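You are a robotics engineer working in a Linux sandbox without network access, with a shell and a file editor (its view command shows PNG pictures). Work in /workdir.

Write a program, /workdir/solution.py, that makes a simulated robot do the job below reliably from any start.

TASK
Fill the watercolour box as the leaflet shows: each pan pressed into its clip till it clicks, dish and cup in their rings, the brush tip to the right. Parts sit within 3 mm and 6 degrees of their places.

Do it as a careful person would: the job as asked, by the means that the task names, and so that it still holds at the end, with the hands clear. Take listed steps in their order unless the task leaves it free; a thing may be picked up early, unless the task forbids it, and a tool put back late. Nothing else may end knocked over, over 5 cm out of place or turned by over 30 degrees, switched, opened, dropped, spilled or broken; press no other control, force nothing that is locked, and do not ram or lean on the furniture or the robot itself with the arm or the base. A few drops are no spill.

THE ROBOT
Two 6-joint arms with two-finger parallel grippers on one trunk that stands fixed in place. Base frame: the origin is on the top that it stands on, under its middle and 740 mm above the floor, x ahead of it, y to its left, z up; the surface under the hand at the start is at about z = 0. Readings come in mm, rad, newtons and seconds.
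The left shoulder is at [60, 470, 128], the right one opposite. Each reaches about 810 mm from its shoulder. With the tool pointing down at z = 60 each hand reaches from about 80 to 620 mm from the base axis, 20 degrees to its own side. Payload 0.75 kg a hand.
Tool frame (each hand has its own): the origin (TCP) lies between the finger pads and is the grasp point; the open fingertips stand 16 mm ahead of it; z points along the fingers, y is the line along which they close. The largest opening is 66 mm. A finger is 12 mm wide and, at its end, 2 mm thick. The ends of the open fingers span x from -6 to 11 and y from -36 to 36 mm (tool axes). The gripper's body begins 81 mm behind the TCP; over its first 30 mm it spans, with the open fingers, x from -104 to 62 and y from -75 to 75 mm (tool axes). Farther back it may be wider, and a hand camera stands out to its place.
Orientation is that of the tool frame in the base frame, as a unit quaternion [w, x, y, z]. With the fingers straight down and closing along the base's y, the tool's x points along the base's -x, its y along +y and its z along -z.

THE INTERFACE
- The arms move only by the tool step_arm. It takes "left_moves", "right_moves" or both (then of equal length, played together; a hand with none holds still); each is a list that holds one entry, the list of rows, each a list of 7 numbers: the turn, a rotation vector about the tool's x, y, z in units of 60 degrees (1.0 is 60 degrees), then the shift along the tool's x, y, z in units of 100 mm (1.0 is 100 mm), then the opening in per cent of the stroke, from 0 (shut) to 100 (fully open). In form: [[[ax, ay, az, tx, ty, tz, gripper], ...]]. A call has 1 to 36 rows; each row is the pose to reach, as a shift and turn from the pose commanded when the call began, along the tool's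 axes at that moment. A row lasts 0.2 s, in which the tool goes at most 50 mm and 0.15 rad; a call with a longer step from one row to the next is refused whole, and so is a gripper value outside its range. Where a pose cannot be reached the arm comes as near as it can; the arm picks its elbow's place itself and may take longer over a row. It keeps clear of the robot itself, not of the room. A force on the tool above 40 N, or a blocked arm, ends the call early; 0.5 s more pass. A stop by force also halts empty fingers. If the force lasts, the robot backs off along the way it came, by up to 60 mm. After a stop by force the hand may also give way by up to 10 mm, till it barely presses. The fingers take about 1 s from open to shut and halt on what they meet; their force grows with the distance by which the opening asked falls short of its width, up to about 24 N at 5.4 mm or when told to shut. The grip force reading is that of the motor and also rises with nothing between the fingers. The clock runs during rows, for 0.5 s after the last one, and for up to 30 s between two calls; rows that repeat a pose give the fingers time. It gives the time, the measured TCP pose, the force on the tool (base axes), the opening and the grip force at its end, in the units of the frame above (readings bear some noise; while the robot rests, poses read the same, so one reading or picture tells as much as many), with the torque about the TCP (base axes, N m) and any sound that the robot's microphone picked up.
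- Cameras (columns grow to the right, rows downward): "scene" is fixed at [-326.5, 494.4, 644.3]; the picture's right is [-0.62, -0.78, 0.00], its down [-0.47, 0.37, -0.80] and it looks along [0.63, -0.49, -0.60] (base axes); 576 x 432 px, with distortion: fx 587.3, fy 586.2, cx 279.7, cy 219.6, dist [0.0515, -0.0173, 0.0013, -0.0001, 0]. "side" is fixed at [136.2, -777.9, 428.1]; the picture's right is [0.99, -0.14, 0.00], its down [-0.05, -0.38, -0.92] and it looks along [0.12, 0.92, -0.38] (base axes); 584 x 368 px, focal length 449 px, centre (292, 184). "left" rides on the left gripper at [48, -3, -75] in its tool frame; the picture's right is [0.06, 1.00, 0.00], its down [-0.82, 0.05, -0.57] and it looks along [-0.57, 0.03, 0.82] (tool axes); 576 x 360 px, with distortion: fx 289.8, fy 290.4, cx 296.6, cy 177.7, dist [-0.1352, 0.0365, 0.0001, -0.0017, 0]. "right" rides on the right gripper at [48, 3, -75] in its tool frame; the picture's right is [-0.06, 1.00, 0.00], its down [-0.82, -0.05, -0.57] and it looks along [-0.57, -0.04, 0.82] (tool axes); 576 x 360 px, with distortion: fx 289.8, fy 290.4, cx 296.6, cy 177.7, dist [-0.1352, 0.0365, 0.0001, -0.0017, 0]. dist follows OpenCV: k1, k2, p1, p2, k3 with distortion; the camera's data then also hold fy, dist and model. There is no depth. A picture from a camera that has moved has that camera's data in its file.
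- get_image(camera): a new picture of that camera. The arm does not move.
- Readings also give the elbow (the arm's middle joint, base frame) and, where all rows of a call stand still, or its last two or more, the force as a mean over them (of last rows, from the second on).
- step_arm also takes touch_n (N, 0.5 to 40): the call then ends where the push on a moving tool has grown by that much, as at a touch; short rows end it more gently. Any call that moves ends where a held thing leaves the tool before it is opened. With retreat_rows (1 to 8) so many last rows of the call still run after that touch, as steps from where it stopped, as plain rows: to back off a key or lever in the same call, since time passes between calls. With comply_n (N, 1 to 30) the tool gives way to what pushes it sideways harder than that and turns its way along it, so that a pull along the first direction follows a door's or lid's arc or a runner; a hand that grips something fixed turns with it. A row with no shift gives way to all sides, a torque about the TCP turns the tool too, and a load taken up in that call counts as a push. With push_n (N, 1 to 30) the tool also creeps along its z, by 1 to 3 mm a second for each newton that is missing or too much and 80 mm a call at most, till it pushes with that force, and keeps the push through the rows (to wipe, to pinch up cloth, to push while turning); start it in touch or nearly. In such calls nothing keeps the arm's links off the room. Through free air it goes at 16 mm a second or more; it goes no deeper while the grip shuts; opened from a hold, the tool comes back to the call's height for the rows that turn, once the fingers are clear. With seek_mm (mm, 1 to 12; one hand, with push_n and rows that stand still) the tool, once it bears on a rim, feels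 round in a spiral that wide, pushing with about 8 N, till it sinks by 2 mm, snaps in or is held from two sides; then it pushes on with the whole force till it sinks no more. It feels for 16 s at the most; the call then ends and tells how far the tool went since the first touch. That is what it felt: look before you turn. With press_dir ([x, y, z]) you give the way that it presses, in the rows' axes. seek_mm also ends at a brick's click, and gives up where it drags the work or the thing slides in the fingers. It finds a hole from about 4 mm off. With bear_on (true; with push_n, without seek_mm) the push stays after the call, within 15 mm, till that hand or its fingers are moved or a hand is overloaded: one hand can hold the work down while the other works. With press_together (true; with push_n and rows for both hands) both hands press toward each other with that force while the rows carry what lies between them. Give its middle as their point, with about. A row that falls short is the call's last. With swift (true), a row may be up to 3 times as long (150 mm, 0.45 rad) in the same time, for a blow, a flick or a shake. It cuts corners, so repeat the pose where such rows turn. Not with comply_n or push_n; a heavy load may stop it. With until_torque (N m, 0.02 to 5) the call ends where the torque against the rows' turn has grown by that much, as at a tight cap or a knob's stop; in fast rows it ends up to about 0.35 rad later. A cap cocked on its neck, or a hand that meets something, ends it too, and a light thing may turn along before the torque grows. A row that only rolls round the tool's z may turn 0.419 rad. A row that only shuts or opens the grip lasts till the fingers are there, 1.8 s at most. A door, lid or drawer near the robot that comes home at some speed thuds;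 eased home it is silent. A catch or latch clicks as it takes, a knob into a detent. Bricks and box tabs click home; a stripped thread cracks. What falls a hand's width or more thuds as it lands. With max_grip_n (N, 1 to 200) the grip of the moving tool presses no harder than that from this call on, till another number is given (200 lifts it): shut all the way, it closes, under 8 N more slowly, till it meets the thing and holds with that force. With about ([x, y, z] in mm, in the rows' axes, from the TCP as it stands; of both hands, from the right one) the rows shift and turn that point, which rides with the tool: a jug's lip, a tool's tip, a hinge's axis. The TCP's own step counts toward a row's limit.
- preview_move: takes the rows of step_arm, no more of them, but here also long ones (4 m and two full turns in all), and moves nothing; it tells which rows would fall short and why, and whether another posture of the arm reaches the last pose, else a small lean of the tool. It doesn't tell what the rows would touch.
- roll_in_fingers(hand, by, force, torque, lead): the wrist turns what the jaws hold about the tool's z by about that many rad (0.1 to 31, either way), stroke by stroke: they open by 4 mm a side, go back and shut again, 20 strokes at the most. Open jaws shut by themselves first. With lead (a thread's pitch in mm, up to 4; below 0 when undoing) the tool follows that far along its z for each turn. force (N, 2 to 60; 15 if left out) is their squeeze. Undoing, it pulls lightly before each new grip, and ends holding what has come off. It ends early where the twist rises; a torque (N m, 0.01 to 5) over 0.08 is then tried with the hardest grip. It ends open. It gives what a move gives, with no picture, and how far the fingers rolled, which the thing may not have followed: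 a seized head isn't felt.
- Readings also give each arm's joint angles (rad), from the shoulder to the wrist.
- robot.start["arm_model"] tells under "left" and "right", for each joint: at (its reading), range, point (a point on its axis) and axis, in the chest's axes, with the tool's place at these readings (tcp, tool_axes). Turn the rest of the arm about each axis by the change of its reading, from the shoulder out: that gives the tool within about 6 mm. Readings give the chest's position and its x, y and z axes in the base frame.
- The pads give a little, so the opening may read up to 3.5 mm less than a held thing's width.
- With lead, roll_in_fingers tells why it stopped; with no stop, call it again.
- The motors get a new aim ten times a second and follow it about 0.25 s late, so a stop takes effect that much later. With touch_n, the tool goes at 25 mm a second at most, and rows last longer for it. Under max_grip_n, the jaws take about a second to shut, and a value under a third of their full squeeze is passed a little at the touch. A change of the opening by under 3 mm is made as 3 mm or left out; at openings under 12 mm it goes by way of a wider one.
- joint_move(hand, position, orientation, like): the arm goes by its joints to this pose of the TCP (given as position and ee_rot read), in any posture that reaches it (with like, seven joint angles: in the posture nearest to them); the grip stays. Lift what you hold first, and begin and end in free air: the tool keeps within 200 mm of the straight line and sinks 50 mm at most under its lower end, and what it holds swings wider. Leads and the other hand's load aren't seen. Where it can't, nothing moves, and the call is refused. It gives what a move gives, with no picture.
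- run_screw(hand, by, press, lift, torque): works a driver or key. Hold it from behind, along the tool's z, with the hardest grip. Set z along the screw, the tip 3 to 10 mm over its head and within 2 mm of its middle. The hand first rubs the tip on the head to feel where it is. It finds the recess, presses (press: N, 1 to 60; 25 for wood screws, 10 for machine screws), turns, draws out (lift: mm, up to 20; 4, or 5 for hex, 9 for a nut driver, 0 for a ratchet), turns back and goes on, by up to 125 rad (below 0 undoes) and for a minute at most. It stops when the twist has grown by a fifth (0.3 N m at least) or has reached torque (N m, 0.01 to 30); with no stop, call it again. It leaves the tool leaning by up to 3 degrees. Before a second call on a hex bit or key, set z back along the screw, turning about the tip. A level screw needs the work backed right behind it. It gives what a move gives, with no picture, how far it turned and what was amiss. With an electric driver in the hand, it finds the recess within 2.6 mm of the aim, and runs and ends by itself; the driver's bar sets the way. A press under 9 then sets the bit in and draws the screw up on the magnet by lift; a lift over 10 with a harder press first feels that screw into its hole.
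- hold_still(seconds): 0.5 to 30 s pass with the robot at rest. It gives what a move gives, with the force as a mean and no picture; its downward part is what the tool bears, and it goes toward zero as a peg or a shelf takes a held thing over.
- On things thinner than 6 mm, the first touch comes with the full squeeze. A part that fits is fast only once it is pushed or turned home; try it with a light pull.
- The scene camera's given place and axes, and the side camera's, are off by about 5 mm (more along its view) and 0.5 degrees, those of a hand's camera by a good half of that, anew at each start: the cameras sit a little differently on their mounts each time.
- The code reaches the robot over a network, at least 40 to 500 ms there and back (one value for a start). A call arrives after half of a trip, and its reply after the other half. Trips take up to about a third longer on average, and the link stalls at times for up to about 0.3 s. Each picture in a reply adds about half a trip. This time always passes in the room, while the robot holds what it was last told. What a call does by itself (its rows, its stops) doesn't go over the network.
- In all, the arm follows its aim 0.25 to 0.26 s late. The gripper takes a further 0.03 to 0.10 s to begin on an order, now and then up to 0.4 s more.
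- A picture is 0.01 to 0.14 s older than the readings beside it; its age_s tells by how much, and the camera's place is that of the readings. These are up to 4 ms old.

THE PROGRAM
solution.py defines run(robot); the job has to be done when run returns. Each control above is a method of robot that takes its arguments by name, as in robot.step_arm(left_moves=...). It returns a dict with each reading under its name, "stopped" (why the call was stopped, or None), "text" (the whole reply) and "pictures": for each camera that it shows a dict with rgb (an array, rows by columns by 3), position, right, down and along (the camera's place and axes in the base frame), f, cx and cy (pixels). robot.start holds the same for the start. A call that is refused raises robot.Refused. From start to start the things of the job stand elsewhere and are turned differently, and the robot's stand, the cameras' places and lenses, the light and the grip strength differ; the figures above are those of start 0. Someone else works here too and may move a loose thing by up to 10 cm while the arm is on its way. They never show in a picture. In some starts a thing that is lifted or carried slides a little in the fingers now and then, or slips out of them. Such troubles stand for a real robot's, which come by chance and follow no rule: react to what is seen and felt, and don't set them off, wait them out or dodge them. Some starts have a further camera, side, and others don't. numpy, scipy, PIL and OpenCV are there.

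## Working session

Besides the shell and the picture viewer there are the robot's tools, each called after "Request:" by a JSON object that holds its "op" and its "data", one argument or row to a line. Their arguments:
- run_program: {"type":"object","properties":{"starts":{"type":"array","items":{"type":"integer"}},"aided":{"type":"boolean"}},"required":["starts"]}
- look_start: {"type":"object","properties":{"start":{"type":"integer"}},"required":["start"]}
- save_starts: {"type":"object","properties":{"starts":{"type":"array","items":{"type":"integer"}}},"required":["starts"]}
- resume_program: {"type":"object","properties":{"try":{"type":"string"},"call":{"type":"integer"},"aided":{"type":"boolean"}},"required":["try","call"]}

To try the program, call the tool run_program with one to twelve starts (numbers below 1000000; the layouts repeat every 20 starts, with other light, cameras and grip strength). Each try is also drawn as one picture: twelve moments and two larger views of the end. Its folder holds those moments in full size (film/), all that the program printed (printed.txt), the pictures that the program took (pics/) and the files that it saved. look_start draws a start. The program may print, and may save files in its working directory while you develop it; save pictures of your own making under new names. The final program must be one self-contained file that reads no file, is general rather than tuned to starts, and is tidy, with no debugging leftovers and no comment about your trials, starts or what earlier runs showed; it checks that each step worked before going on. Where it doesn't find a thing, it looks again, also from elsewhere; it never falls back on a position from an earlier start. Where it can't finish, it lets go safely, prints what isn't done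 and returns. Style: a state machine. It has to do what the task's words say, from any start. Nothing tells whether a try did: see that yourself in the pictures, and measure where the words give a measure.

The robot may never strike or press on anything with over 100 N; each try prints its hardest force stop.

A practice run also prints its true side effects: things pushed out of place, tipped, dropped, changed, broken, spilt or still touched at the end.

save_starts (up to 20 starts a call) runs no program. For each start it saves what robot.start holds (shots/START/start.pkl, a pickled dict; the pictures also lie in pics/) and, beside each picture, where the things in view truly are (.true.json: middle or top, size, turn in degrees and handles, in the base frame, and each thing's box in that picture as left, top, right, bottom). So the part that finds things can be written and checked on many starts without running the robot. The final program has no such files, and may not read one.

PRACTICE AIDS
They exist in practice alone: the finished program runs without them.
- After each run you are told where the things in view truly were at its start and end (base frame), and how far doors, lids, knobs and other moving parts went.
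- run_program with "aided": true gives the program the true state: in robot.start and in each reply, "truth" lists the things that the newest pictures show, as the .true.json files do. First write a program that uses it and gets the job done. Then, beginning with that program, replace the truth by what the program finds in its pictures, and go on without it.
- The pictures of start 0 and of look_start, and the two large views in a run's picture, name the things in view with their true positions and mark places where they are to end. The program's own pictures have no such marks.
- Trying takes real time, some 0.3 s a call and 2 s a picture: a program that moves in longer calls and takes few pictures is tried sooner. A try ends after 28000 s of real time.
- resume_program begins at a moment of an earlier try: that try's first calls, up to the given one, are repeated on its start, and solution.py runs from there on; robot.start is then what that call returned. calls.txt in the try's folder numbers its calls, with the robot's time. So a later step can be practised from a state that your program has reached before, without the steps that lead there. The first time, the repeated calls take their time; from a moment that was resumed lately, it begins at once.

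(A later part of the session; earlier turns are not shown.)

```bash
cd /workdir; cat src/d_things.py
```

```text
# ---------------------------------------------------------------- the things

# A thing's frame is at its middle, with z up as it sits in the box and x along its length.
PAN_HALF = np.array([15.0, 9.5, 6.0])
PAINT = np.array([13.75, 8.27, 6.0])
CORNERS = grid((-1, 1), (-1, 1), (-1, 1))
FERRULE, BUTT = -29.7, 76.5


def pan_lines():
    axes, outline = np.eye(3), []
    for k, first, second in product(range(3), (1, -1), (1, -1)):
        faces = np.array([first * axes[(k + 1) % 3], second * axes[(k + 2) % 3]])
        out, run = faces.sum(0), axes[k] * (PAN_HALF[k] - 1.2)
        middle = np.clip(out * PAN_HALF, (-14.75, -9.27, -5.0), (14.75, 9.27, 5.9))  # rounded edges
        outline.append((faces, line(middle - run, middle + run, out, -1, 1.0)))
    paint = []
    for k, side in product((0, 1), (1, -1)):
        middle, run = (side * axes[k] + Z) * PAINT, axes[1 - k] * (PAINT[1 - k] - 1.2)
        paint.append(line(middle - run, middle + run, side * axes[k], 1, 1.0))
    return outline, join(paint)


PAN_OUTLINE, PAINT_OUTLINE = pan_lines()


def pan_edges(eye):
    """The outline, and within it the paint or the creases around the bottom."""
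    parts = []
    for faces, edges in PAN_OUTLINE:
        facing = (faces @ eye - abs(faces) @ PAN_HALF) / np.linalg.norm(eye)
        if (facing > 0).sum() == 1:
            parts.append(edges)
        elif facing.min() > 0.2 and faces[:, 2].min() < 0:
            parts.append(edges._replace(bright=0 * edges.bright))
    return join(parts + [PAINT_OUTLINE] * int(unit(eye - PAINT * Z)[2] > 0.2))


def round_outline(eye, radius, half, bright):
    parts = []
    for end in (1, -1):
        ring = circle(end * half * Z, radius, bright, 90)
        outline = (ring.across @ eye > radius) != (end * eye[2] > half)
        parts.append(only(ring._replace(across=ring.across + end * Z), outline))
    off_axis = np.hypot(*eye[:2])
    for side in (1, -1) if off_axis > radius else ():
        out = turn(Z, heading(eye) + side * np.arccos(radius / off_axis))[:3, 0]
        parts.append(line(radius * out - (half - 1) * Z, radius * out + (half - 1) * Z, out, bright, 1.5))
    return parts


def dish_edges(eye):
    mouth = [circle(7.7 * Z, 21.6, 1, 70)] * int(unit(eye)[2] > 0.3)
    return join(round_outline(eye, 24.3, 7.7, -1) + mouth)


def cup_outline(eye):
    return join(round_outline(eye, 16.4, 16.8, 1))


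def cup_edges(eye, lip=circle(16.8 * Z, 15.4, 1, 90)):
    """The copper mirrors the table where it is seen at a glance, so there only the lip counts."""
    outline, facing = cup_outline(eye), unit(eye - 17 * Z)[2]
    if facing < 0.2:
        return outline
    wall = only(outline, (outline.points[:, 2] < 14) & (facing < 0.8))
    return join([lip, wall])


def cup_outer_edges(eye):
    return cup_edges(eye, circle(16.8 * Z, 16.4, 0, 90))


def brush_edges(eye):
    side = unit(np.cross(X, eye))
    near = np.cross(side, X)
    parts = [line(FERRULE * X + 4.4 * near - 2 * side, FERRULE * X + 4.4 * near + 2 * side, -X, 1, 0.4),
             line(BUTT * X - 1.5 * side, BUTT * X + 1.5 * side, X, 1, 0.4)]
    outline = ((-73, 1.8, -62, 4.2), (-61, 4.3, -54, 4.3), (-28, 4.8, 61, 4.8), (63, 4.6, 75, 2.95))
    for (a, first, b, last), s in product(outline, (1, -1)):
        parts.append(line(a * X + s * first * side, b * X + s * last * side, s * side, 1, 1.5))
    return join(parts)


def round_hull(radius, half):
    return np.concatenate([circle(z * Z, radius, 0, 16).points for z in (half, -half)])


# half: half its size; hull: points on its outside; models, on_white: its edges, and those over the box;
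# spins: the turns about z that leave it as it was; rests: the ways in which it can lie;
# depths: how far above its middle the fingers may end while it is put in the box, best first;
# beyond: how far past its middle they reach to set it down elsewhere.
Kind = namedtuple('Kind', 'name half hull models on_white spins rests depths beyond')
UPRIGHT, OVER = np.eye(4), turn(X, np.pi)
ROUND_SPINS = [turn(Z, angle) for angle in np.arange(0, 360, 15) * DEG]
ROUND_RESTS = [UPRIGHT, OVER] + [spin @ turn(Y, np.pi / 2) for spin in ROUND_SPINS[::3]]
PAN_RESTS = [UPRIGHT, OVER] + [rest for s in (1, -1) for rest in (
    turn(X, s * np.pi / 2), turn(Z, np.pi / 2) @ turn(Y, s * np.pi / 2))]
BRUSH_HULL = grid(around(76, 9.5), (-5, 5), (-5, 5))
PAN = Kind('pan', PAN_HALF, CORNERS * PAN_HALF, [pan_edges], pan_edges,
           ROUND_SPINS[::12], PAN_RESTS, (0.8,), -1.0)
DISH = Kind('dish', np.array([24.5, 24.5, 8.0]), round_hull(24.5, 8), [dish_edges], dish_edges,
            ROUND_SPINS, ROUND_RESTS, (0.3,), 3.0)
CUP = Kind('cup', np.array([16.5, 16.5, 17.0]), round_hull(16.5, 17), [cup_edges, cup_outer_edges], cup_outline,
           ROUND_SPINS, ROUND_RESTS, (2.0, 8.0), 5.0)
BRUSH = Kind('brush', np.array([76.5, 5.0, 5.0]), BRUSH_HULL, [brush_edges], brush_edges,
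             [UPRIGHT], [UPRIGHT], (-5.0, -3.5), 2.0)

# The leaflet's order: the far row of pans from the left, the near row, dish, cup and brush.
COLOURS = {'yellow': (230, 206, 28), 'orange': (231, 119, 22), 'red': (211, 36, 30),
           'pink': (228, 126, 156), 'violet': (120, 52, 142), 'blue': (48, 71, 175),
           'teal': (29, 160, 155), 'green': (53, 140, 38), 'brown': (130, 66, 30), 'black': (42, 37, 34)}
HOMES = {name: (PAN, shift(x, y, FLOOR + 6)) for name, (x, y) in zip(COLOURS, product(ROWS, COLUMNS))}
HOMES.update(dish=(DISH, shift(*DISH_RING, FLOOR + 8)), cup=(CUP, shift(*CUP_RING, FLOOR + 17)),
             brush=(BRUSH, shift(HOLDERS[0][0], 19.0, 27.0) @ turn(Z, np.pi / 2)))


class Thing:
    """A thing as it was seen: its pose, how well it fitted, how good that sight was, its paint,
    and whether nothing but a white outline showed."""

    def __init__(self, kind, T, score, quality, paint, blank):
        self.kind, self.T, self.score, self.quality = kind, T, score, quality
        self.paint, self.blank = paint, blank
        self.side_views = None

    @property
    def middle(self):
        return self.T[:3, 3]

    @property
    def known(self):
        return self.kind is not PAN or self.paint is not None

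    @property
    def hull(self):
        return place(self.T, self.kind.hull)

    def is_at(self, point):
        """Whether a point lies within its footprint."""
        return (abs(place(inv(self.T), (*point[:2], self.middle[2]))) < self.kind.half + 4).all()


# ---------------------------------------------------------------- finding the things

LYING, TILTED = spread(np.array([6, 6, 0.8]), np.array([1.5, 1.5, 12])), spread(5, 12)
DISC = np.concatenate([circle((0, 0, 0), r, 0, int(30 * r)).points for r in (0.2, 0.4, 0.6, 0.78)])
Patch = namedtuple('Patch', 'look pixel length width yaw')
COLOURED, ANY_LOOK = ('vivid', 'hole'), ('vivid', 'hole', 'white')


def vividness(rgb):
    return 1 - (rgb.min(-1) + 10) / (rgb.max(-1) + 10)


def patches(view):
    """The compact patches that stand out as white, as vivid or as a hole in white."""
    found = []
    for look, image, levels in (('vivid', vividness(view.rgb), np.arange(0.72, 0.3, -0.06)),
                                ('white', view.rgb.min(2), np.arange(60, 250, 10))):
        for level in levels:
            shown = ((image > level) & (view.mask == 0)).astype(np.uint8)
            contours, tree = cv2.findContours(shown, cv2.RETR_CCOMP, cv2.CHAIN_APPROX_SIMPLE)
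            for index, contour in enumerate(contours):
                area, hull, hole = cv2.contourArea(contour), cv2.convexHull(contour), tree[0, index, 3] >= 0
                if area < 100 or area < 0.8 * cv2.contourArea(hull) or (hole and look == 'vivid'):
                    continue
                flat = view.on_level(hull[:, 0], 22.0)[:, :2].astype(np.float32)
                middle, size, angle = cv2.minAreaRect(flat)
                patch = Patch('hole' if hole else look, view.project((*middle, 22.0)), max(size), min(size),
                              (angle + 90 * (size[1] > size[0])) * DEG)
                if not any(other.look == patch.look and np.hypot(*(other.pixel - patch.pixel)) < 3
                           and abs(other.width / patch.width - 1) < 0.2 for other in found):
                    found.append(patch)
    return found


def resting(view, table, kind, patch, rotation, spot=(0, 0, 0), lift=0.0):
    """The pose of a thing that lies on whatever is under it, with a spot of it on a patch."""
    T = turn(Z, patch.yaw) @ rotation
    spot, height = place(T, spot), lift - place(T, kind.hull)[:, 2].min()
    ground = table.ground(view.on_level([patch.pixel], BOARD_TOP + height + spot[2])[0] - spot)
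    return shift(*(view.on_level([patch.pixel], ground + height + spot[2])[0] - spot)) @ T


def guesses(view, table, patch):
    """What a patch may be: for each kind that has its size, the poses to try."""
    def sized(shortest, longest, narrowest, widest):
        return shortest < patch.length < longest and narrowest < patch.width < widest

    def lying(kind):
        return kind, [resting(view, table, kind, patch, rest) for rest in kind.rests]

    if patch.look != 'white' and sized(17, 37, 7, 23):
        rests = [UPRIGHT] + PAN_RESTS[2::2] * int(patch.width < 14)
        yield PAN, [resting(view, table, PAN, patch, rest, PAINT * Z) for rest in rests]
    if patch.look == 'white' and sized(18, 44, 9, 34):
        yield lying(PAN)
    if patch.look == 'white' and sized(43, 70, 15, 62):
        yield lying(DISH)
    if patch.look == 'vivid' and sized(28, 68, 26, 52):
        yield lying(CUP)
    if patch.look == 'vivid' and sized(55, 125, 6, 17):
        spots = (FERRULE + patch.length / 2, BUTT - patch.length / 2)
        yield BRUSH, [resting(view, table, BRUSH, patch, spin, x * X, lift)
                      for spin, x, lift in product(ROUND_SPINS[::12], spots, (0, 6))]


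def merit(found):
    """The edges that were found, less those that are missing."""
    return found.count * (2 - 1 / max(found.score, 0.1))


def settled(T, noise):
    """The pose without a tilt that is too small to be real."""
    k = abs(T[2, :3]).argmax()
    up = T[:3, k] * np.sign(T[2, k])
    tilt = between(up, Z)
    return T if tilt > noise else pose(turn(unit(np.cross(up, Z)), tilt)[:3, :3] @ T[:3, :3], T[:3, 3])


def end_seen(view, kind, T):
    """How clearly a thing's top (up to 1) or its bottom (down to -1) shows, and the colours there."""
    height = place(inv(T), view.eye)[2]
    pixels = view.project(place(T, (DISC + np.sign(height) * Z) * kind.half))
    usable = view.usable(pixels)
    if abs(height) < kind.half[2] or usable.mean() < 0.5:
        return 0.0, None
    narrowest = min(cv2.minAreaRect(pixels.astype(np.float32))[1])
    return np.sign(height) * np.clip((narrowest - 5) / 4, 0, 1), view.sample(pixels[None, usable])[0]


def painted(view, T, colours):
    """Above 0 where the end of a pan that has these colours is darker than its rim, tinted or a pale pink."""
    ends = PAINT_OUTLINE.points * [1, 1, np.sign(place(inv(T), view.eye)[2])]
    across = view.sample(view.project(place(T, ends[:, None] + np.arange(-1, 2, 0.5)[:, None]
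                                            * PAINT_OUTLINE.across[:, None])))
    middle, rim = np.median(colours, axis=0) + 1, across[np.arange(len(across)), across.min(2).argmax(1)] + 1
    red, green, blue = tint = middle / np.percentile(rim, 75, axis=0)
    return max((0.8 - min(middle / np.median(rim, axis=0))) / 0.05, (0.67 - min(tint) / max(tint)) / 0.05,
               (min(red, blue) - green - 0.01) / 0.008)


def hollow(colours):
    """Above 0 where the end of the cup is uneven, or as red as copper mirrored in copper."""
    reddest = np.percentile((colours[:, 1] + 2) / (colours[:, 0] + 2), 10)
    darkest, brightest = np.percentile(colours[:, 0] + 1, (5, 90))
    return max(0.35 - reddest, (0.6 - darkest / brightest) / 2) / 0.07


def right_way_up(view, kind, T):
    """From -1 to 1, whether the end in view looks as it should: painted or hollow on top, else plain."""
    clear, colours = end_seen(view, kind, T)
    if colours is None or kind not in (PAN, CUP):
        return 0.0
    return clear * np.clip(painted(view, T, colours) if kind is PAN else hollow(colours), -1, 1)


def pale(view, kind, T):
    """Whether a thing's body shows as white."""
    colours = view.sample(view.project(place(T, grid(*[around(0.6, 0.3)] * 3) * kind.half))[None])[0]
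    return np.percentile(colours.min(1), 90) > 0.5 * view.white and np.median(vividness(colours)) < 0.3


def fit_kind(view, kind, T, cov, reaches):
    return max((fit(view, model, T, cov, reaches) for model in kind.models), key=merit)


def leaning(view, kind, T):
    """The poses in which a thing that seems to lie flat may lean on something instead."""
    heights, sight = place(T, kind.hull)[:, 2], unit(view.eye - T[:3, 3])
    top = shift(*T[:2, 3], heights.max())
    yaw = heading(T[:3, abs(T[2, :2]).argmin()])
    for way, rise in product(np.arange(0, 360, 45) * DEG + yaw, (5.5, 15)):
        tilted = top @ turn(turn(Z, way)[:3, 0], np.arctan(rise / kind.half[0])) @ inv(top) @ T
        yield shift(*sight * (heights.min() - place(tilted, kind.hull)[:, 2].min()) / sight[2]) @ tilted


def explain(view, table, kind, poses, least=0.68):
    """The thing that fits the picture best from these poses, or None. Only a step can tilt it."""
    def rating(found):
        return merit(found) + 6 * found.T[2, 2] + 100 * min(0.1, right_way_up(view, kind, found.T))

    distance = np.linalg.norm(poses[0][:3, 3] - view.eye)
    reaches = (min(12, int(1500 / distance)), 4, 3, 2, 2)
    best = max((fit_kind(view, kind, T, turned(LYING, T), reaches) for T in poses), key=rating)
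    uneven = table.uneven(kind, best.T[:3, 3])
    if uneven and 0.3 < best.score < 0.88:
        tilted = max((fit_kind(view, kind, T, TILTED, (5,) + reaches[1:]) for T in leaning(view, kind, best.T)),
                     key=rating)
        best = tilted if tilted.score > max(0.8, best.score + 0.1) else best
    whole = len(kind.models[0](place(inv(best.T), view.eye)).points)
    T = settled(best.T, 7 * DEG if uneven else np.pi)
    clear, colours = end_seen(view, kind, T)
    blank = min(clear, right_way_up(view, kind, T)) < 0.3 if kind is PAN else kind is DISH and T[2, 2] < 0.8
    if best.score < least or best.count < (0.55 if blank else 0.35) * whole or blank and not pale(view, kind, T):
        return None
    paint = np.median(colours, axis=0) if kind is PAN and not blank and T[2, 2] > 0.65 else None
    telling = 1 if kind is BRUSH else 0.3 + 0.7 * abs(clear)
    return Thing(kind, T, best.score, telling * merit(best) / whole / distance, paint, blank)


def triangulated(table, thing, views):
    """A thing's pose from several views, which tell its height better than one does."""
    T, cov = thing.T, turned(spread(4, np.array([3, 3, 6])), thing.T)
    for view in views:
        found = fit_kind(view, thing.kind, T, cov, (8, 5, 3, 2, 2))
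        if found.score < 0.7:
            return thing.T
        T, cov = found.T, found.cov + spread(0.3, 0.2)
    return settled(T, 4 * DEG if table.uneven(thing.kind, T[:3, 3]) else np.pi)


def found_again(view, table, thing):
    """A thing near the pose that it had before, or None."""
    shifts = grid(around(12, 1.5), around(12, 1.5), (0,), (0,), (0,), around(8, 4) * DEG)
    T = sweep([view], thing.kind.models[0], thing.T, shifts @ adjoint(pose(thing.T[:3, :3])), 2.0)
    poses = [T, T @ OVER] if right_way_up(view, thing.kind, T) < -0.6 else [T]
    again = explain(view, table, thing.kind, poses, 0.55)
    if again is not None:
        again.quality = max(1.15 * again.quality, thing.quality * (again.score > 0.8))
    return again


def find_things(view, table, kinds, settled_things=(), inside=()):
    """The loose things in a view, besides those already made out; in the box only by the looks named."""
    found = list(settled_things)
    for patch in sorted(patches(view), key=lambda patch: patch.look == 'white'):
        point = view.on_level([patch.pixel], 22.0)[0]
        sure = [thing for thing in found if thing in settled_things or thing.score > 0.9 < thing.T[2, 2]]
        if (table.open_to_search(point, view.eye) and (patch.look in inside or not table.in_box(point))
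                and not any(thing.is_at(point) for thing in sure)):
            things = [explain(view, table, kind, poses)
                      for kind, poses in guesses(view, table, patch) if kind in kinds]
            found += [thing for thing in things if thing and table.has_room_for(thing, view.eye)]
    return sifted(found)


def sifted(things):
    """Of things that were seen in the same place, the one that was seen best."""
    kept = []
    for thing in sorted(things, key=lambda thing: -thing.quality * (1 + thing.known)):
        same = [other for other in kept if other.is_at(thing.middle) or thing.is_at(other.middle)
                or other.kind is thing.kind is not PAN]
        if not same:
            kept.append(thing)
    return kept


def name_colours(paints):
    """Which colour each paint is, under the light that explains them all best."""
    casts = np.exp(grid(around(0.2, 0.1), [0], around(0.2, 0.1)))
    shades, sheens = grid(around(0.24, 0.08), (0, 12, 25, 45)).T[..., None]
    lit = np.exp(shades[..., None]) * (np.array(list(COLOURS.values())) + sheens[..., None])
    seen = np.log(np.array(paints) + 40.0)
    best = np.inf, None, None
    for level, cast in product(np.exp(around(0.8, 0.1)), casts):
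        misses = ((seen[:, None, None] - np.log(np.minimum(level * cast * lit, 255) + 40)) ** 2).sum(3)
        costs = (misses + 0.5 * shades ** 2 + 2e-5 * sheens ** 2).min(1)
        rows, columns = linear_sum_assignment(costs)
        total = costs[rows, columns].sum() + 0.3 * (np.log(cast) ** 2).sum() + 0.02 * np.log(level) ** 2
        if total < best[0]:
            best = total, costs, zip(rows, columns)
    return {list(COLOURS)[column]: row for row, column in best[2] if best[1][row, column] < 0.25}
```

```bash
cd /workdir; cat src/c_arm.py
```

```text
# ---------------------------------------------------------------- the arms

class Trouble(Exception):
    """A step didn't work out."""


class OutOfReach(Trouble):
    """The robot didn't let the hand go as far as it was told."""


class Arm:
    """One arm: where its tip truly is, and how to get it there against friction and sag."""

    JOINTS = [0, 1, 3, 4, 5, 6]
    # How far the readings may be off: the tool's seat, joint zeros, joint flex, the arm's foot.
    DOUBT = np.r_[[0.7] * 3, [0.005] * 3, [0.025] * 6, [0.02] * 6, [3.0] * 3, [0.008] * 3]
    STIFFNESS = np.array([215.0, 215.0, 215.0, 78.0, 78.0, 78.0]) * 1000

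    def __init__(self, robot, side):
        self.robot, self.side = robot, side
        start, model = robot.start, robot.start['arm_model'][side]
        chest = np.array(start['chest position'], float)
        self.zero = np.array(model['at'], float)[self.JOINTS]
        self.limits = np.array(model['range'], float)[self.JOINTS]
        self.pivots = np.array(model['point'], float)[self.JOINTS] + chest
        self.axes = unit(np.array(model['axis'], float)[self.JOINTS])
        self.flange = pose(nearest_rotation(np.array(model['tool_axes'], float).T), model['tcp'] + chest)
        self.shoulder = self.pivots[0]
        self.errors = np.zeros(len(self.DOUBT))
        # For each joint: where it comes to rest off its command, by an offset, sag and friction.
        self.slack = np.c_[np.zeros(6), [0, 15, 10, 0, 0, 0], [5.5, 13, 10, 3.5, 4, 6]] / 1000
        self.slack_cov = np.array([np.diag([2e-3, 1e-2, 3e-3]) ** 2] * 6)
        self.q = self.home = np.array(start[side + '_joint angles'], float)[self.JOINTS]
        self.opening, self.clicked, self.knows_mount, self.clarity = FULL_OPENING, False, False, 1.0
        self.take(start)
        self.command, self.goal, self.in_step = self.reading, self.tip, False
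        self.read_mount = inv(self.reading) @ camera_pose(start['pictures'][side])
        self.mount = inv(TIP) @ self.read_mount
        self.find_fingers(start['pictures'][side])

    # kinematics

    def chain(self, q):
        """The TCP's pose at these joint angles, and each joint's twist in the base frame."""
        R, p, pivots, axes = np.eye(3), np.zeros(3), np.zeros((6, 3)), np.zeros((6, 3))
        for j in range(6):
            pivots[j], axes[j] = R @ self.pivots[j] + p, R @ self.axes[j]
            R = R @ cv2.Rodrigues(self.axes[j] * (q[j] - self.zero[j]))[0]
            p = pivots[j] - R @ self.pivots[j]
        return pose(R, p) @ self.flange, np.r_[np.cross(pivots, axes).T, axes.T]

    def load(self, q):
        """How hard the weight of the hand pulls on each joint, about 1 at the most."""
        T, screws = self.chain(q)
        x, y, _ = place(T, (0, 0, -80))
        return -(screws[2] + screws[3] * y - screws[4] * x) / 500

    def true_chain(self, q):
        e = self.errors
        T, screws = self.chain(q + e[6:12] + e[12:18] * self.load(q))
        foot = shift(*self.shoulder) @ twist(e[18:]) @ shift(*-self.shoulder)
        return foot @ T @ TIP @ twist(e[:6]), screws

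    def error_twists(self):
        """How the tip moves with each of the errors, as twists in the base frame."""
        T, screws = self.true_chain(self.q)
        return np.c_[adjoint(T), screws, screws * self.load(self.q), adjoint(shift(*self.shoulder))]

    def solve(self, goal, q=None, chain=None):
        """The joint angles that bring the tip to a pose, or None."""
        chain = chain or self.true_chain
        if q is None:
            q = self.home.copy()
            swing = wrap(heading(goal[:3, 3] - self.shoulder) - heading(chain(q)[0][:3, 3] - self.shoulder))
            q[0] += swing * self.axes[0, 2]
            left = inv(chain(q)[0]) @ goal
            q[5] += (np.arctan2(left[1, 0] - left[0, 1], left[0, 0] + left[1, 1])
                     * (self.axes[5] @ self.flange[:3, 2]))
        scale = np.array([1, 1, 1, 200, 200, 200])
        for _ in range(25):
            T, screws = chain(q)
            miss = untwist(inv(T) @ goal) * scale
            if abs(miss).max() < 0.01:
                return np.r_[q[:5], wrap(q[5])]
            J = adjoint(inv(T)) @ screws * scale[:, None]
            step = np.linalg.solve(J.T @ J + np.eye(6), J.T @ miss)
            q = q + step / max(1, abs(step).max() / 0.35)
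        return None

    def room(self, goal):
        """How far, in rad, the arm stays from its limits and from full stretch at a pose."""
        q = self.solve(goal)
        if q is None:
            return -1.0
        return min((q - self.limits[:, 0]).min(), (self.limits[:, 1] - q).min(), q[2] - 0.3, q[4] - 0.3)

    # readings

    def take(self, reply):
        self.reply = reply
        for sound in re.findall('snap|click|pop', str(reply.get('heard'))):
            self.clicked = sound != 'pop'
        self.width = float(reply[self.side + '_gripper_width'])
        self.force = np.array(reply.get(self.side + '_mean force', reply[self.side + '_force']), float)
        self.q = np.array(reply[self.side + '_joint angles'], float)[self.JOINTS]
        self.read(pose(from_quaternion(reply[self.side + '_ee_rot']), reply[self.side + '_position']))

    def read(self, reading):
        self.reading = reading
        q = self.solve(reading, self.q, self.chain)
        self.q = self.q if q is None else q

    @property
    def tip(self):
        return self.true_chain(self.q)[0]

    def view_of(self, picture):
        view = View(picture, self.tip @ self.mount)
        view.mask = view.covering([place(self.tip, body) for body in gripper_shadow(self.width)], 2)
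        return view

    def look(self):
        picture = self.robot.get_image(camera=self.side)['pictures'][self.side]
        self.picture = picture  #D
        self.read(camera_pose(picture) @ inv(self.read_mount))
        if not self.knows_mount and self.width > FULL_OPENING - 2:
            self.find_fingers(picture)
        return self.view_of(picture)

    def find_fingers(self, picture):
        """Finds how the camera sits on the hand from the outline of the open fingers."""
        view, edges = View(picture, inv(TIP) @ self.read_mount), finger_edges(self.width)
        shifts = grid(around(7, 1), around(7, 1), around(7, 2), [0], [0], [0])
        start = sweep([view], lambda eye: edges, np.eye(4), shifts)
        found = fit(view, lambda eye: edges, np.eye(4), spread(3, 0.3), start=start)
        if found.score > 0.88:
            self.mount, self.knows_mount = inv(found.T) @ view.T, True

    # moving

    def resume(self):
        """Makes the pose that the robot counts its rows from a known one again, if it has been lost."""
        if self.in_step:
            return
        angles = np.insert(self.q, 2, 0.0)
        goal = self.chain(self.commanded(self.q, np.zeros(6)))[0]
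        self.take(self.robot.joint_move(hand=self.side, position=goal[:3, 3].tolist(),
                                        orientation=to_quaternion(goal), like=angles.tolist()))
        self.command, self.in_step = goal, not self.reply['stopped']

    def terms(self, q, way):
        return np.c_[np.ones(6), self.load(q), -way]

    def commanded(self, q, way):
        """The command under which joints that move that way come to rest at q."""
        return q - (self.slack * self.terms(q, way)).sum(1)

    def learn_slack(self, aimed, way, moved):
        for j, terms in enumerate(self.terms(aimed, way)):
            miss = self.q[j] - aimed[j]
            if abs(moved[j]) > 0.015 and abs(way[j]) == 1 and abs(miss) < 0.04:
                cov = self.slack_cov[j] + np.eye(3) * 4e-4 ** 2
                gain = cov @ terms / (terms @ cov @ terms + 3e-3 ** 2)
                self.slack[j] += gain * miss
                self.slack_cov[j] = cov - np.outer(gain, terms @ cov)

    def play(self, commands):
        """Sends TCP poses as rows, in as many calls as they need."""
        poses, last = [], self.command
        for T in commands:
            step = untwist(inv(last) @ T)
            count = int(max(np.linalg.norm(step[:3]) / 46, np.linalg.norm(step[3:]) / 0.145)) + 1
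            poses += [last @ twist(step * k / count) for k in range(1, count + 1)]
            last = T
        while poses:
            count = min(36, len(poses)) if len(poses) < 20 else min(20, len(poses) - 2)
            batch, poses = poses[:count], poses[count:]
            steps = [untwist(inv(self.command) @ T) for T in batch]
            rows = [[*(x[3:] / (60 * DEG)), *(x[:3] / 100), 100 * self.opening / FULL_OPENING] for x in steps]
            self.take(self.robot.step_arm(**{self.side + '_moves': [np.array(rows).tolist()]}))
            self.command = batch[-1]
            stopped, text = self.reply['stopped'], self.reply['text']
            self.in_step = self.in_step and not stopped and 'out of reach' not in text
            if stopped or any(float(mm) > 1 for mm in re.findall(r'short by ([\d.]+) mm', text)):
                self.command = self.reading
                if stopped:
                    raise Trouble(f'the {self.side} arm was stopped: {stopped}')
                raise OutOfReach(f'the {self.side} arm was held back')

    def path(self, goals, pace):
        """Joint angles and their ways along straight lines of the tip, about pace mm apart."""
        steps, q = [], self.q
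        for goal in goals:
            first, last = q, self.solve(goal)
            if last is None or (last < self.limits[:, 0]).any() or (last > self.limits[:, 1]).any():
                return None
            origin = self.true_chain(first)[0]
            length = np.linalg.norm(goal[:3, 3] - origin[:3, 3])
            swing = max(np.linalg.norm(untwist(inv(origin) @ goal)[3:]), abs(last - first)[3:].max())
            count = int(max(length, swing * 280) / pace) + 1
            for share in np.arange(1, count + 1) / count:
                rough = first + (last - first) * share
                T = self.true_chain(rough)[0]
                T[:3, 3] = origin[:3, 3] + (goal[:3, 3] - origin[:3, 3]) * share
                exact = self.solve(T, rough)
                exact = rough if exact is None or abs(exact - rough).max() > 1 else exact
                steps.append((exact, np.clip((exact - q) * count / 0.002, -1, 1)))
                q = exact
        return steps, last - first

    def move(self, *goals, pace=34.0, hold=0):
        self.goal, path = goals[-1], self.path(goals, pace)
        if path is None:
            raise OutOfReach(f'a pose is out of reach for the {self.side} arm')
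        steps, moved = path
        commands = [self.chain(self.commanded(q, way))[0] for q, way in steps]
        self.play(commands + commands[-1:] * hold)
        self.learn_slack(*steps[-1], moved)

    def reach(self, goal, sideways, upward, pace=8.0, moves=3):
        """Moves to a pose, and corrects the miss that friction leaves until it is within these bounds."""
        aim, miss = goal, np.zeros(3)
        for _ in range(moves):
            self.move(aim, pace=pace)
            self.resume()
            before, miss = miss, goal[:3, 3] - self.tip[:3, 3]
            note('   reach', miss)  #D
            if np.hypot(*miss[:2]) < sideways and abs(miss[2]) < upward:
                return
            aim = shift(*0.8 * np.median([np.zeros(3), before, miss], axis=0)) @ aim  # what two misses share
        if np.linalg.norm(miss) > 5:
            raise Trouble(f'the {self.side} arm fell short')

    def press(self, point, force):
        """Pushes down on a point that the hand touches, by winding up each soft joint for its share."""
        wind = force * self.true_chain(self.q)[1].T @ np.r_[-Z, np.cross(Z, point)] / self.STIFFNESS
        loose = self.commanded(self.q, np.clip(wind / 0.003, -1, 1))
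        self.play([self.chain(loose + wind * share)[0] for share in (0.5, 1, 1, 1)])

    def grip(self, opening):
        self.opening = opening
        self.play([self.command])

    def aimed(self, point, yaw, lean, distance):
        """The pose from which the camera has a point in the free upper half of its picture."""
        spot = self.mount[:3, 3] + distance * np.array([-np.sin(20 * DEG), 0, np.cos(20 * DEG)])
        return downward(point, yaw, lean) @ shift(*-spot)


class Calibration:
    """A Kalman filter for the errors of both arms and for the place of the box."""

    def __init__(self, arms):
        self.arms = arms
        self.box = shift(250, -40, 0)
        self.cov = np.diag(np.r_[Arm.DOUBT, Arm.DOUBT, 100, 100, 0.3] ** 2)
        self.level = np.eye(6)[:, [0, 1, 5]]

    def columns(self, arm):
        return np.arange(len(Arm.DOUBT)) + len(Arm.DOUBT) * self.arms.index(arm)

    def loosen(self, mm, degrees):
        self.cov[-3:, -3:] += np.diag([mm, mm, degrees * DEG]) ** 2

    def expect(self, arm, box):
        """How the box's seen pose depends on the unknowns, and how far off it may be."""
        H = np.zeros((6, len(self.cov)))
        H[:, self.columns(arm)] = -adjoint(inv(box)) @ arm.error_twists()
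        H[:, -3:] = self.level
        to_box = adjoint(inv(box) @ arm.tip)
        return H, H @ self.cov @ H.T + to_box @ spread(0.5, 0.15) @ to_box.T

    def measure(self, arm, view, box, start):
        S = self.expect(arm, box)[1]
        outline = fit(view, rim_edges, box, S, (14, 10, 6, 4), start=start)
        return fit(view, box_edges, box, S, (4, 3, 2, 2), start=outline.T)

    def track(self, arm, view):
        """The box in a view, searched for around its expected place."""
        values, vectors = np.linalg.eigh(self.expect(arm, self.box)[1])
        random = np.random.default_rng(0).normal(size=(1500, 6)) * np.sqrt(values) @ vectors.T
        starts = self.box, sweep([view], box_edges, self.box, random, 2.5)
        return max((self.measure(arm, view, self.box, T) for T in starts), key=lambda f: f.count)

    def search(self, arm, view):
        """The box anywhere in a view; its expected place is moved there if it is found."""
        tries = [(T, self.measure(arm, view, T, T)) for T in box_guesses(view, self.box[:3, 3])]
        guess, found = max(tries, key=lambda item: item[1].count)
        if self.sure(found):
            self.box = guess
        return guess, found

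    @staticmethod
    def sure(found):
        return found.score > 0.42 and found.count > 130

    def update(self, arm, found):
        H, S = self.expect(arm, self.box)
        seen = untwist(inv(self.box) @ found.T)
        gain = self.cov @ H.T @ np.linalg.inv(S)
        change = gain @ seen
        self.cov = self.cov - gain @ (S - found.cov) @ gain.T
        self.cov += np.diag(np.r_[Arm.DOUBT, Arm.DOUBT, 20, 20, 0.03] ** 2) * (seen[3:] @ seen[3:]) / 4
        for each in self.arms:
            each.errors = each.errors + change[self.columns(each)]
        self.box = self.box @ twist(self.level @ change[-3:])
```

```bash
cd /workdir; cat src/e_plan.py
```

```text
# ---------------------------------------------------------------- the table

def hand_points(opening):
    """Points on the outside of the hand, in the tip's frame, and the room that each needs."""
    points = [(x, side * y, -back, 0.6 + 0.05 * back)
              for back in (0, 4, 9, 16, 25, 36, 50, 70) for side in (1, -1)
              for x in (-5 - 0.35 * back, 0, 5 + 0.2 * back)
              for y in (opening / 2 + 0.05 * back, opening / 2 + 2 + 0.43 * back)]
    return np.r_[points, grid(np.linspace(-107, 59, 9), around(75, 25), [-97], [7]),
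                 grid((-107, -24, 59), (-75, 0, 75), [-135], [7]), grid([62], around(24, 12), [-79], [7]),
                 grid((-55, 55), (-55, 55), (-180, -240), [7])]


def distances(points, solids):
    """From each point to the nearest of the boxes, given as pose and half size; below 0 inside."""
    frames, halves = (np.array(each, float) for each in zip(*solids))
    outside = abs((points - frames[:, None, :3, 3]) @ frames[:, :3, :3]) - halves[:, None]
    return (np.linalg.norm(np.maximum(outside, 0), axis=2) + np.minimum(outside.max(2), 0)).min(0)


def raised(T, height):
    """The tip's pose drawn back upward, in the plane between the fingers."""
    up = unit(Z - T[2, 1] * T[:3, 1])
    return shift(*up * height) @ T


def at_least(T, z):
    return shift(0, 0, max(0.0, z - T[2, 3])) @ T


class Table:
    """What is known to stand on the table."""

    def __init__(self, calibration):
        self.calibration = calibration
        self.board = self.leaflet = None
        self.loose, self.seated, self.views = [], {}, []
        self.shunned = []
        self.robot_parts = [(shift(0, 0, 0), (48, 48, 45)), (shift(0, 0, 0), (28, 28, 800))]
        for arm in calibration.arms:
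            self.robot_parts += [(shift(*arm.shoulder[:2], 0), half) for half in ((90, 90, 20), (68, 68, 150))]

    @property
    def box(self):
        return self.calibration.box

    def seated_hulls(self, box):
        return [place(box @ HOMES[name][1], thing.kind.hull) for name, thing in self.seated.items()]

    def find_board_and_leaflet(self):
        """The board lies under the box, and the leaflet stands behind the board."""
        def locate(views, model, T, reach):
            for xs, ys, yaws in 2 * [(around(reach, 3), [0], around(10, 1)), ([0], around(120, 4), [0])] + [
                    (around(4, 1), around(4, 2), around(1, 0.25))]:
                T = sweep(views, model, T, grid(xs, ys, [0], [0], [0], np.multiply(yaws, DEG)), 2.0)
                reach = 12
            return T

        beside = place(self.box, grid(around(80, 10), np.r_[-300:-115:10, 120:305:10], [BOARD_TOP]))
        stained = list(filter(None, (view.stained(beside) for view in self.views)))
        self.board = locate(stained, board_edges, shift(*self.box[:2, 3], 0), 60)
        self.leaflet = locate(self.views, leaflet_edges, self.board @ shift(BOARD_HALF[0] + 70, 0, 0), 54)

    def in_box(self, point):
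        return (abs(place(inv(self.box), point)[:2]) < BOX_HALF).all()

    def on_board(self, points, inset=0.0):
        return (abs(place(inv(self.board), points)[..., :2]) < BOARD_HALF - inset).all()

    def ground(self, point):
        """The height of what carries a thing at that point."""
        if self.in_box(point):
            x, y, _ = place(inv(self.box), point)
            for kind, home in map(HOMES.get, self.seated):
                if (abs(place(inv(home), (x, y, 0))[:2]) < kind.half[:2] + 4).all():
                    return home[2, 3] + kind.half[2]
            return RAIL if x > ROWS[1] - 20 and y > COLUMNS[-1] - 16 else FLOOR
        return BOARD_TOP if self.on_board(point) else 0.0

    def uneven(self, kind, point):
        """Whether there is a step or another thing for a thing at that point to lean on."""
        reach = max(kind.half[:2]) + 5
        others = [thing for thing in self.loose if not thing.is_at(point)]
        return (self.in_box(point)
                or any(self.ground(spot) != self.ground(point) for spot in circle(point, reach, 0, 12).points)
                or any(distances(point, [(thing.T, thing.kind.half)]) < reach - 4 for thing in others))

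    def open_to_search(self, point, eye):
        """Whether a patch that is seen at a point can be a loose thing."""
        sight = unit(eye - point)
        x, y, _ = place(inv(self.leaflet), point)
        if self.in_box(point):
            return sight[2] > 0.72 and not self.shows_seated(point, eye)
        return (sight[2] > 0.55 and (x < -5 or abs(y) > LEAFLET_HALF[0] + 5)
                and distances(point, self.robot_parts) > 0 and -60 < point[0] < 620 and abs(point[1]) < 620)

    def shows_seated(self, point, eye):
        """Whether the line of sight to a point meets the middle of a seated thing's top."""
        tops = [place(self.box @ home, kind.half * Z) for kind, home in map(HOMES.get, self.seated)]
        return any(np.linalg.norm(np.cross(top - point, unit(eye - point))) < 4.5 for top in tops)

    def has_room_for(self, thing, eye):
        """Whether a thing isn't a picture on the leaflet, a seated thing or an empty clip or ring."""
        x, y, _ = place(inv(self.leaflet), thing.middle)
        empty = [place(self.box, home[:3, 3]) for name, (_, home) in HOMES.items() if name not in self.seated]
        return ((x < -3 or abs(y) > LEAFLET_HALF[0])
                and not self.shows_seated(place(thing.T, thing.kind.half * Z), eye)
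                and not (thing.blank and any(np.hypot(*(home - thing.middle)[:2]) < 14 for home in empty)))

    def floors(self):
        floors = [(shift(0, 0, -50), (2000, 2000, 50))]
        return floors if self.board is None else floors + [(self.board, (*BOARD_HALF, BOARD_TOP))]

    def obstacles(self, but=None):
        solids = self.robot_parts + [(self.box, (*BOX_HALF, RIM))]
        solids += [(self.box @ shift(x, y, 22), (8, 3, 7)) for x, y in HOLDERS]
        solids += [(thing.T, thing.kind.half) for thing in self.loose if thing is not but]
        solids += [(self.box @ HOMES[name][1], thing.kind.half) for name, thing in self.seated.items()]
        if self.leaflet is not None:
            face = self.leaflet @ turn(Y, LEAFLET_LEAN) @ shift(22, 0, LEAFLET_HALF[1])
            solids.append((face, (27, *LEAFLET_HALF + 10)))
        return solids

    def ease(self, arm, T, opening, but):
        """How easily a hand gets to a pose: 1 at best, and below 0 where it can't."""
        if any((abs(untwist(inv(bad) @ T)) < [25, 25, 35, 0.2, 0.2, 0.2]).all() for bad in self.shunned):
            return -1.0
        points, solids = hand_points(opening), self.floors() + self.obstacles(but)
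        placed, clear = place(T, points[:, :3]), []
        for slack in (1.5, 5.0):
            clear.append(all((distances(placed + slack * way, solids) > points[:, 3]).all()
                             for way in (X, -X, Y, -Y)))
            if not clear[0]:
                return -1.0
        return min(1.0 if clear[1] else 0.6, (arm.room(T) - 0.05) / 0.25)

    def route(self, arm, goal, held=None):
        """Poses that lead up, over and down to a goal: the lowest way that leaves room."""
        points = np.r_[hand_points(max(arm.width, arm.opening)), np.zeros((0, 4)) if held is None else
                       np.c_[held, np.zeros(len(held))]]
        solids, best = self.floors() + self.obstacles(), (-np.inf, None)
        for height, inward in product((50, 70, 100, 150, 220), (False, True)):
            ends = [at_least(T, height) for T in (arm.tip, goal)]
            middle = [shift(np.clip(T[0, 3], 190, 270) - T[0, 3], 0, 0) @ T for T in ends if inward]
            poses = [ends[0], *middle, ends[1], goal]
            path = arm.path(poses[:-1], 45)
            if path is None:
                continue
            tips = [arm.true_chain(q)[0] for q, _ in path[0]]
            room = min((distances(place(T, points[:, :3]), solids) - points[:, 3]).min()
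                       for T in tips if T[2, 3] > height - 1)
            if room > 12:
                return poses
            if room > best[0] + 2:
                best = room, poses
        note('   tight route', best[0])  #D
        if best[0] < -3:
            arm.goal = goal
            raise OutOfReach('no free way leads there')
        return best[1]


# ---------------------------------------------------------------- planning grips

# pick: the tip's pose at the thing; hold: the thing's pose in the tip's frame; width: how wide it
# is there; opening: how far the fingers open for it; goal: its pose in the box, or else on the board.
Plan = namedtuple('Plan', 'pick hold width opening goal into_box')
LEANS = np.array([-20, -10, -28, 0, 10, 20]) * DEG
STEEPEST = (-35 * DEG, 45 * DEG)


def openings(kind, grasp):
    """How wide a thing is in a grasp, and the openings for it, the roomier first."""
    width = 2 * abs(grasp[:3, 1]) @ kind.half
    return [(width, min(width + gap, FULL_OPENING)) for gap in (15, 8) if width + 8 < FULL_OPENING]


def points_down(T):
    return T[2, 2] < -0.65 and abs(T[2, 1]) < 0.65


def plan_into_box(table, arm, thing, home):
    """The easiest grip in which a thing can be both picked up and put in its place, or None."""
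    def easiest(poses, grasp, opening, near):
        tips = [(T, T @ grasp) for T in poses]
        rated = [(table.ease(arm, tip, opening, thing), between(tip[:3, 0], near[:3, 0]), T)
                 for T, tip in tips if points_down(tip)]
        ease, _, T = max(rated, key=lambda item: item[0] - 0.03 * item[1], default=(-1.0, 0, None))
        return ease, T

    kind, best = thing.kind, (0.0, None)
    ways = (90 * DEG,) if kind is not BRUSH else (0.0, np.pi)
    for (rank, depth), lean, way in product(enumerate(kind.depths), LEANS, ways):
        grasp = downward((0, 0, depth + 5 * abs(np.sin(lean))), way, lean)
        for narrow, (width, opening) in enumerate(openings(kind, grasp)):
            liking = 2.0 - abs(lean - LEANS[0]) - 0.25 * rank - 0.3 * narrow
            if liking + 1 <= best[0]:
                continue
            put, goal = easiest([table.box @ home @ spin for spin in kind.spins], grasp, width + 8, arm.tip)
            if put < 0:
                continue
            pick, T = easiest([thing.T @ spin for spin in kind.spins], grasp, opening, goal @ grasp)
            if pick >= 0 and liking + min(pick, put) > best[0]:
                plan = Plan(T @ grasp, inv(grasp), width, opening, inv(table.box) @ goal, True)
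                best = liking + min(pick, put), plan
    return best[1]


def free_spots(table, near, but):
    """The places on the board with nothing around them, the nearest first."""
    spots = place(table.board, grid(around(105, 21), around(315, 21), [BOARD_TOP]))
    spots = spots[distances(spots, table.obstacles(but)) > 42]
    return spots[np.argsort(np.linalg.norm(spots - near, axis=1))]


def set_down_pose(table, arm, thing, hold, lean, opening):
    """Where on the board a held thing can be let go with the tool at that lean, or None."""
    hull = place(hold, thing.kind.hull)
    handy = (thing.middle + (*arm.shoulder[:2] * [0, 0.45] + [280, 0], BOARD_TOP)) / 2
    for spot in free_spots(table, handy, thing)[:60:3]:
        tips = []
        for yaw in around(165, 30) * DEG:
            T = downward(spot, yaw, lean)
            T = shift(0, 0, BOARD_TOP + 0.5 - place(T, hull)[:, 2].min()) @ T
            outline = place(T, hull)
            if table.on_board(outline, 10) and distances(outline, table.obstacles(thing)).min() > 15:
                tips.append((table.ease(arm, T, opening, thing), T))
        ease, T = max(tips, key=lambda item: item[0], default=(-1.0, None))
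        if ease > 0.5:
            return T @ hold
    return None


def tipping(kind, grasp, quarters):
    """To lay a gripped thing down so many quarter turns from upright: the lean to let go at,
    and the tilt then left, as a share of the tilt from which it would fall back."""
    roll = np.arctan2(-grasp[2, 0], -grasp[2, 2])
    wanted = roll - np.sign(roll) * quarters * np.pi / 2
    lean = np.clip(wanted, *STEEPEST)
    balance = np.arctan2(abs(np.cross(Z, grasp[:3, 1])) @ kind.half, kind.half[2])
    return lean, abs(wanted - lean) / (np.pi / 2 - balance if quarters == 1 else balance)


def plan_set_down(table, arm, thing):
    """A grip that sets a thing down in a free place, a quarter turn nearer to upright if that can be."""
    kind, options = thing.kind, []
    lies = round(between(thing.T[:3, 2], Z) / (np.pi / 2))
    for way, roll in product(around(135, 90) + 45, np.arange(-180, 180, 5) * DEG):
        grasp = downward((0, 0, 0), way * DEG, roll) @ shift(0, 0, kind.beyond)
        for quarters, spin in product({lies, max(lies - 1, 0)}, kind.spins):
            lean, tilt = tipping(kind, grasp, quarters)
            pick = thing.T @ spin @ grasp
            for narrow, (width, opening) in enumerate(openings(kind, grasp)):
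                if tilt < 0.68 and points_down(pick):
                    cost = 10 * quarters + 1.5 * tilt + 2 * abs(pick[2, 1]) + 0.4 * abs(pick[2, 0] + 0.1)
                    options.append((cost + 0.3 * narrow - width / 100, pick, inv(grasp), width, opening, lean))
    for _, pick, hold, width, opening, lean in sorted(options, key=lambda option: option[0]):
        if table.ease(arm, pick, opening, thing) >= 0:
            goal = set_down_pose(table, arm, thing, hold, lean, opening)
            if goal is not None:
                return Plan(pick, hold, width, opening, goal, False)
    return None
```

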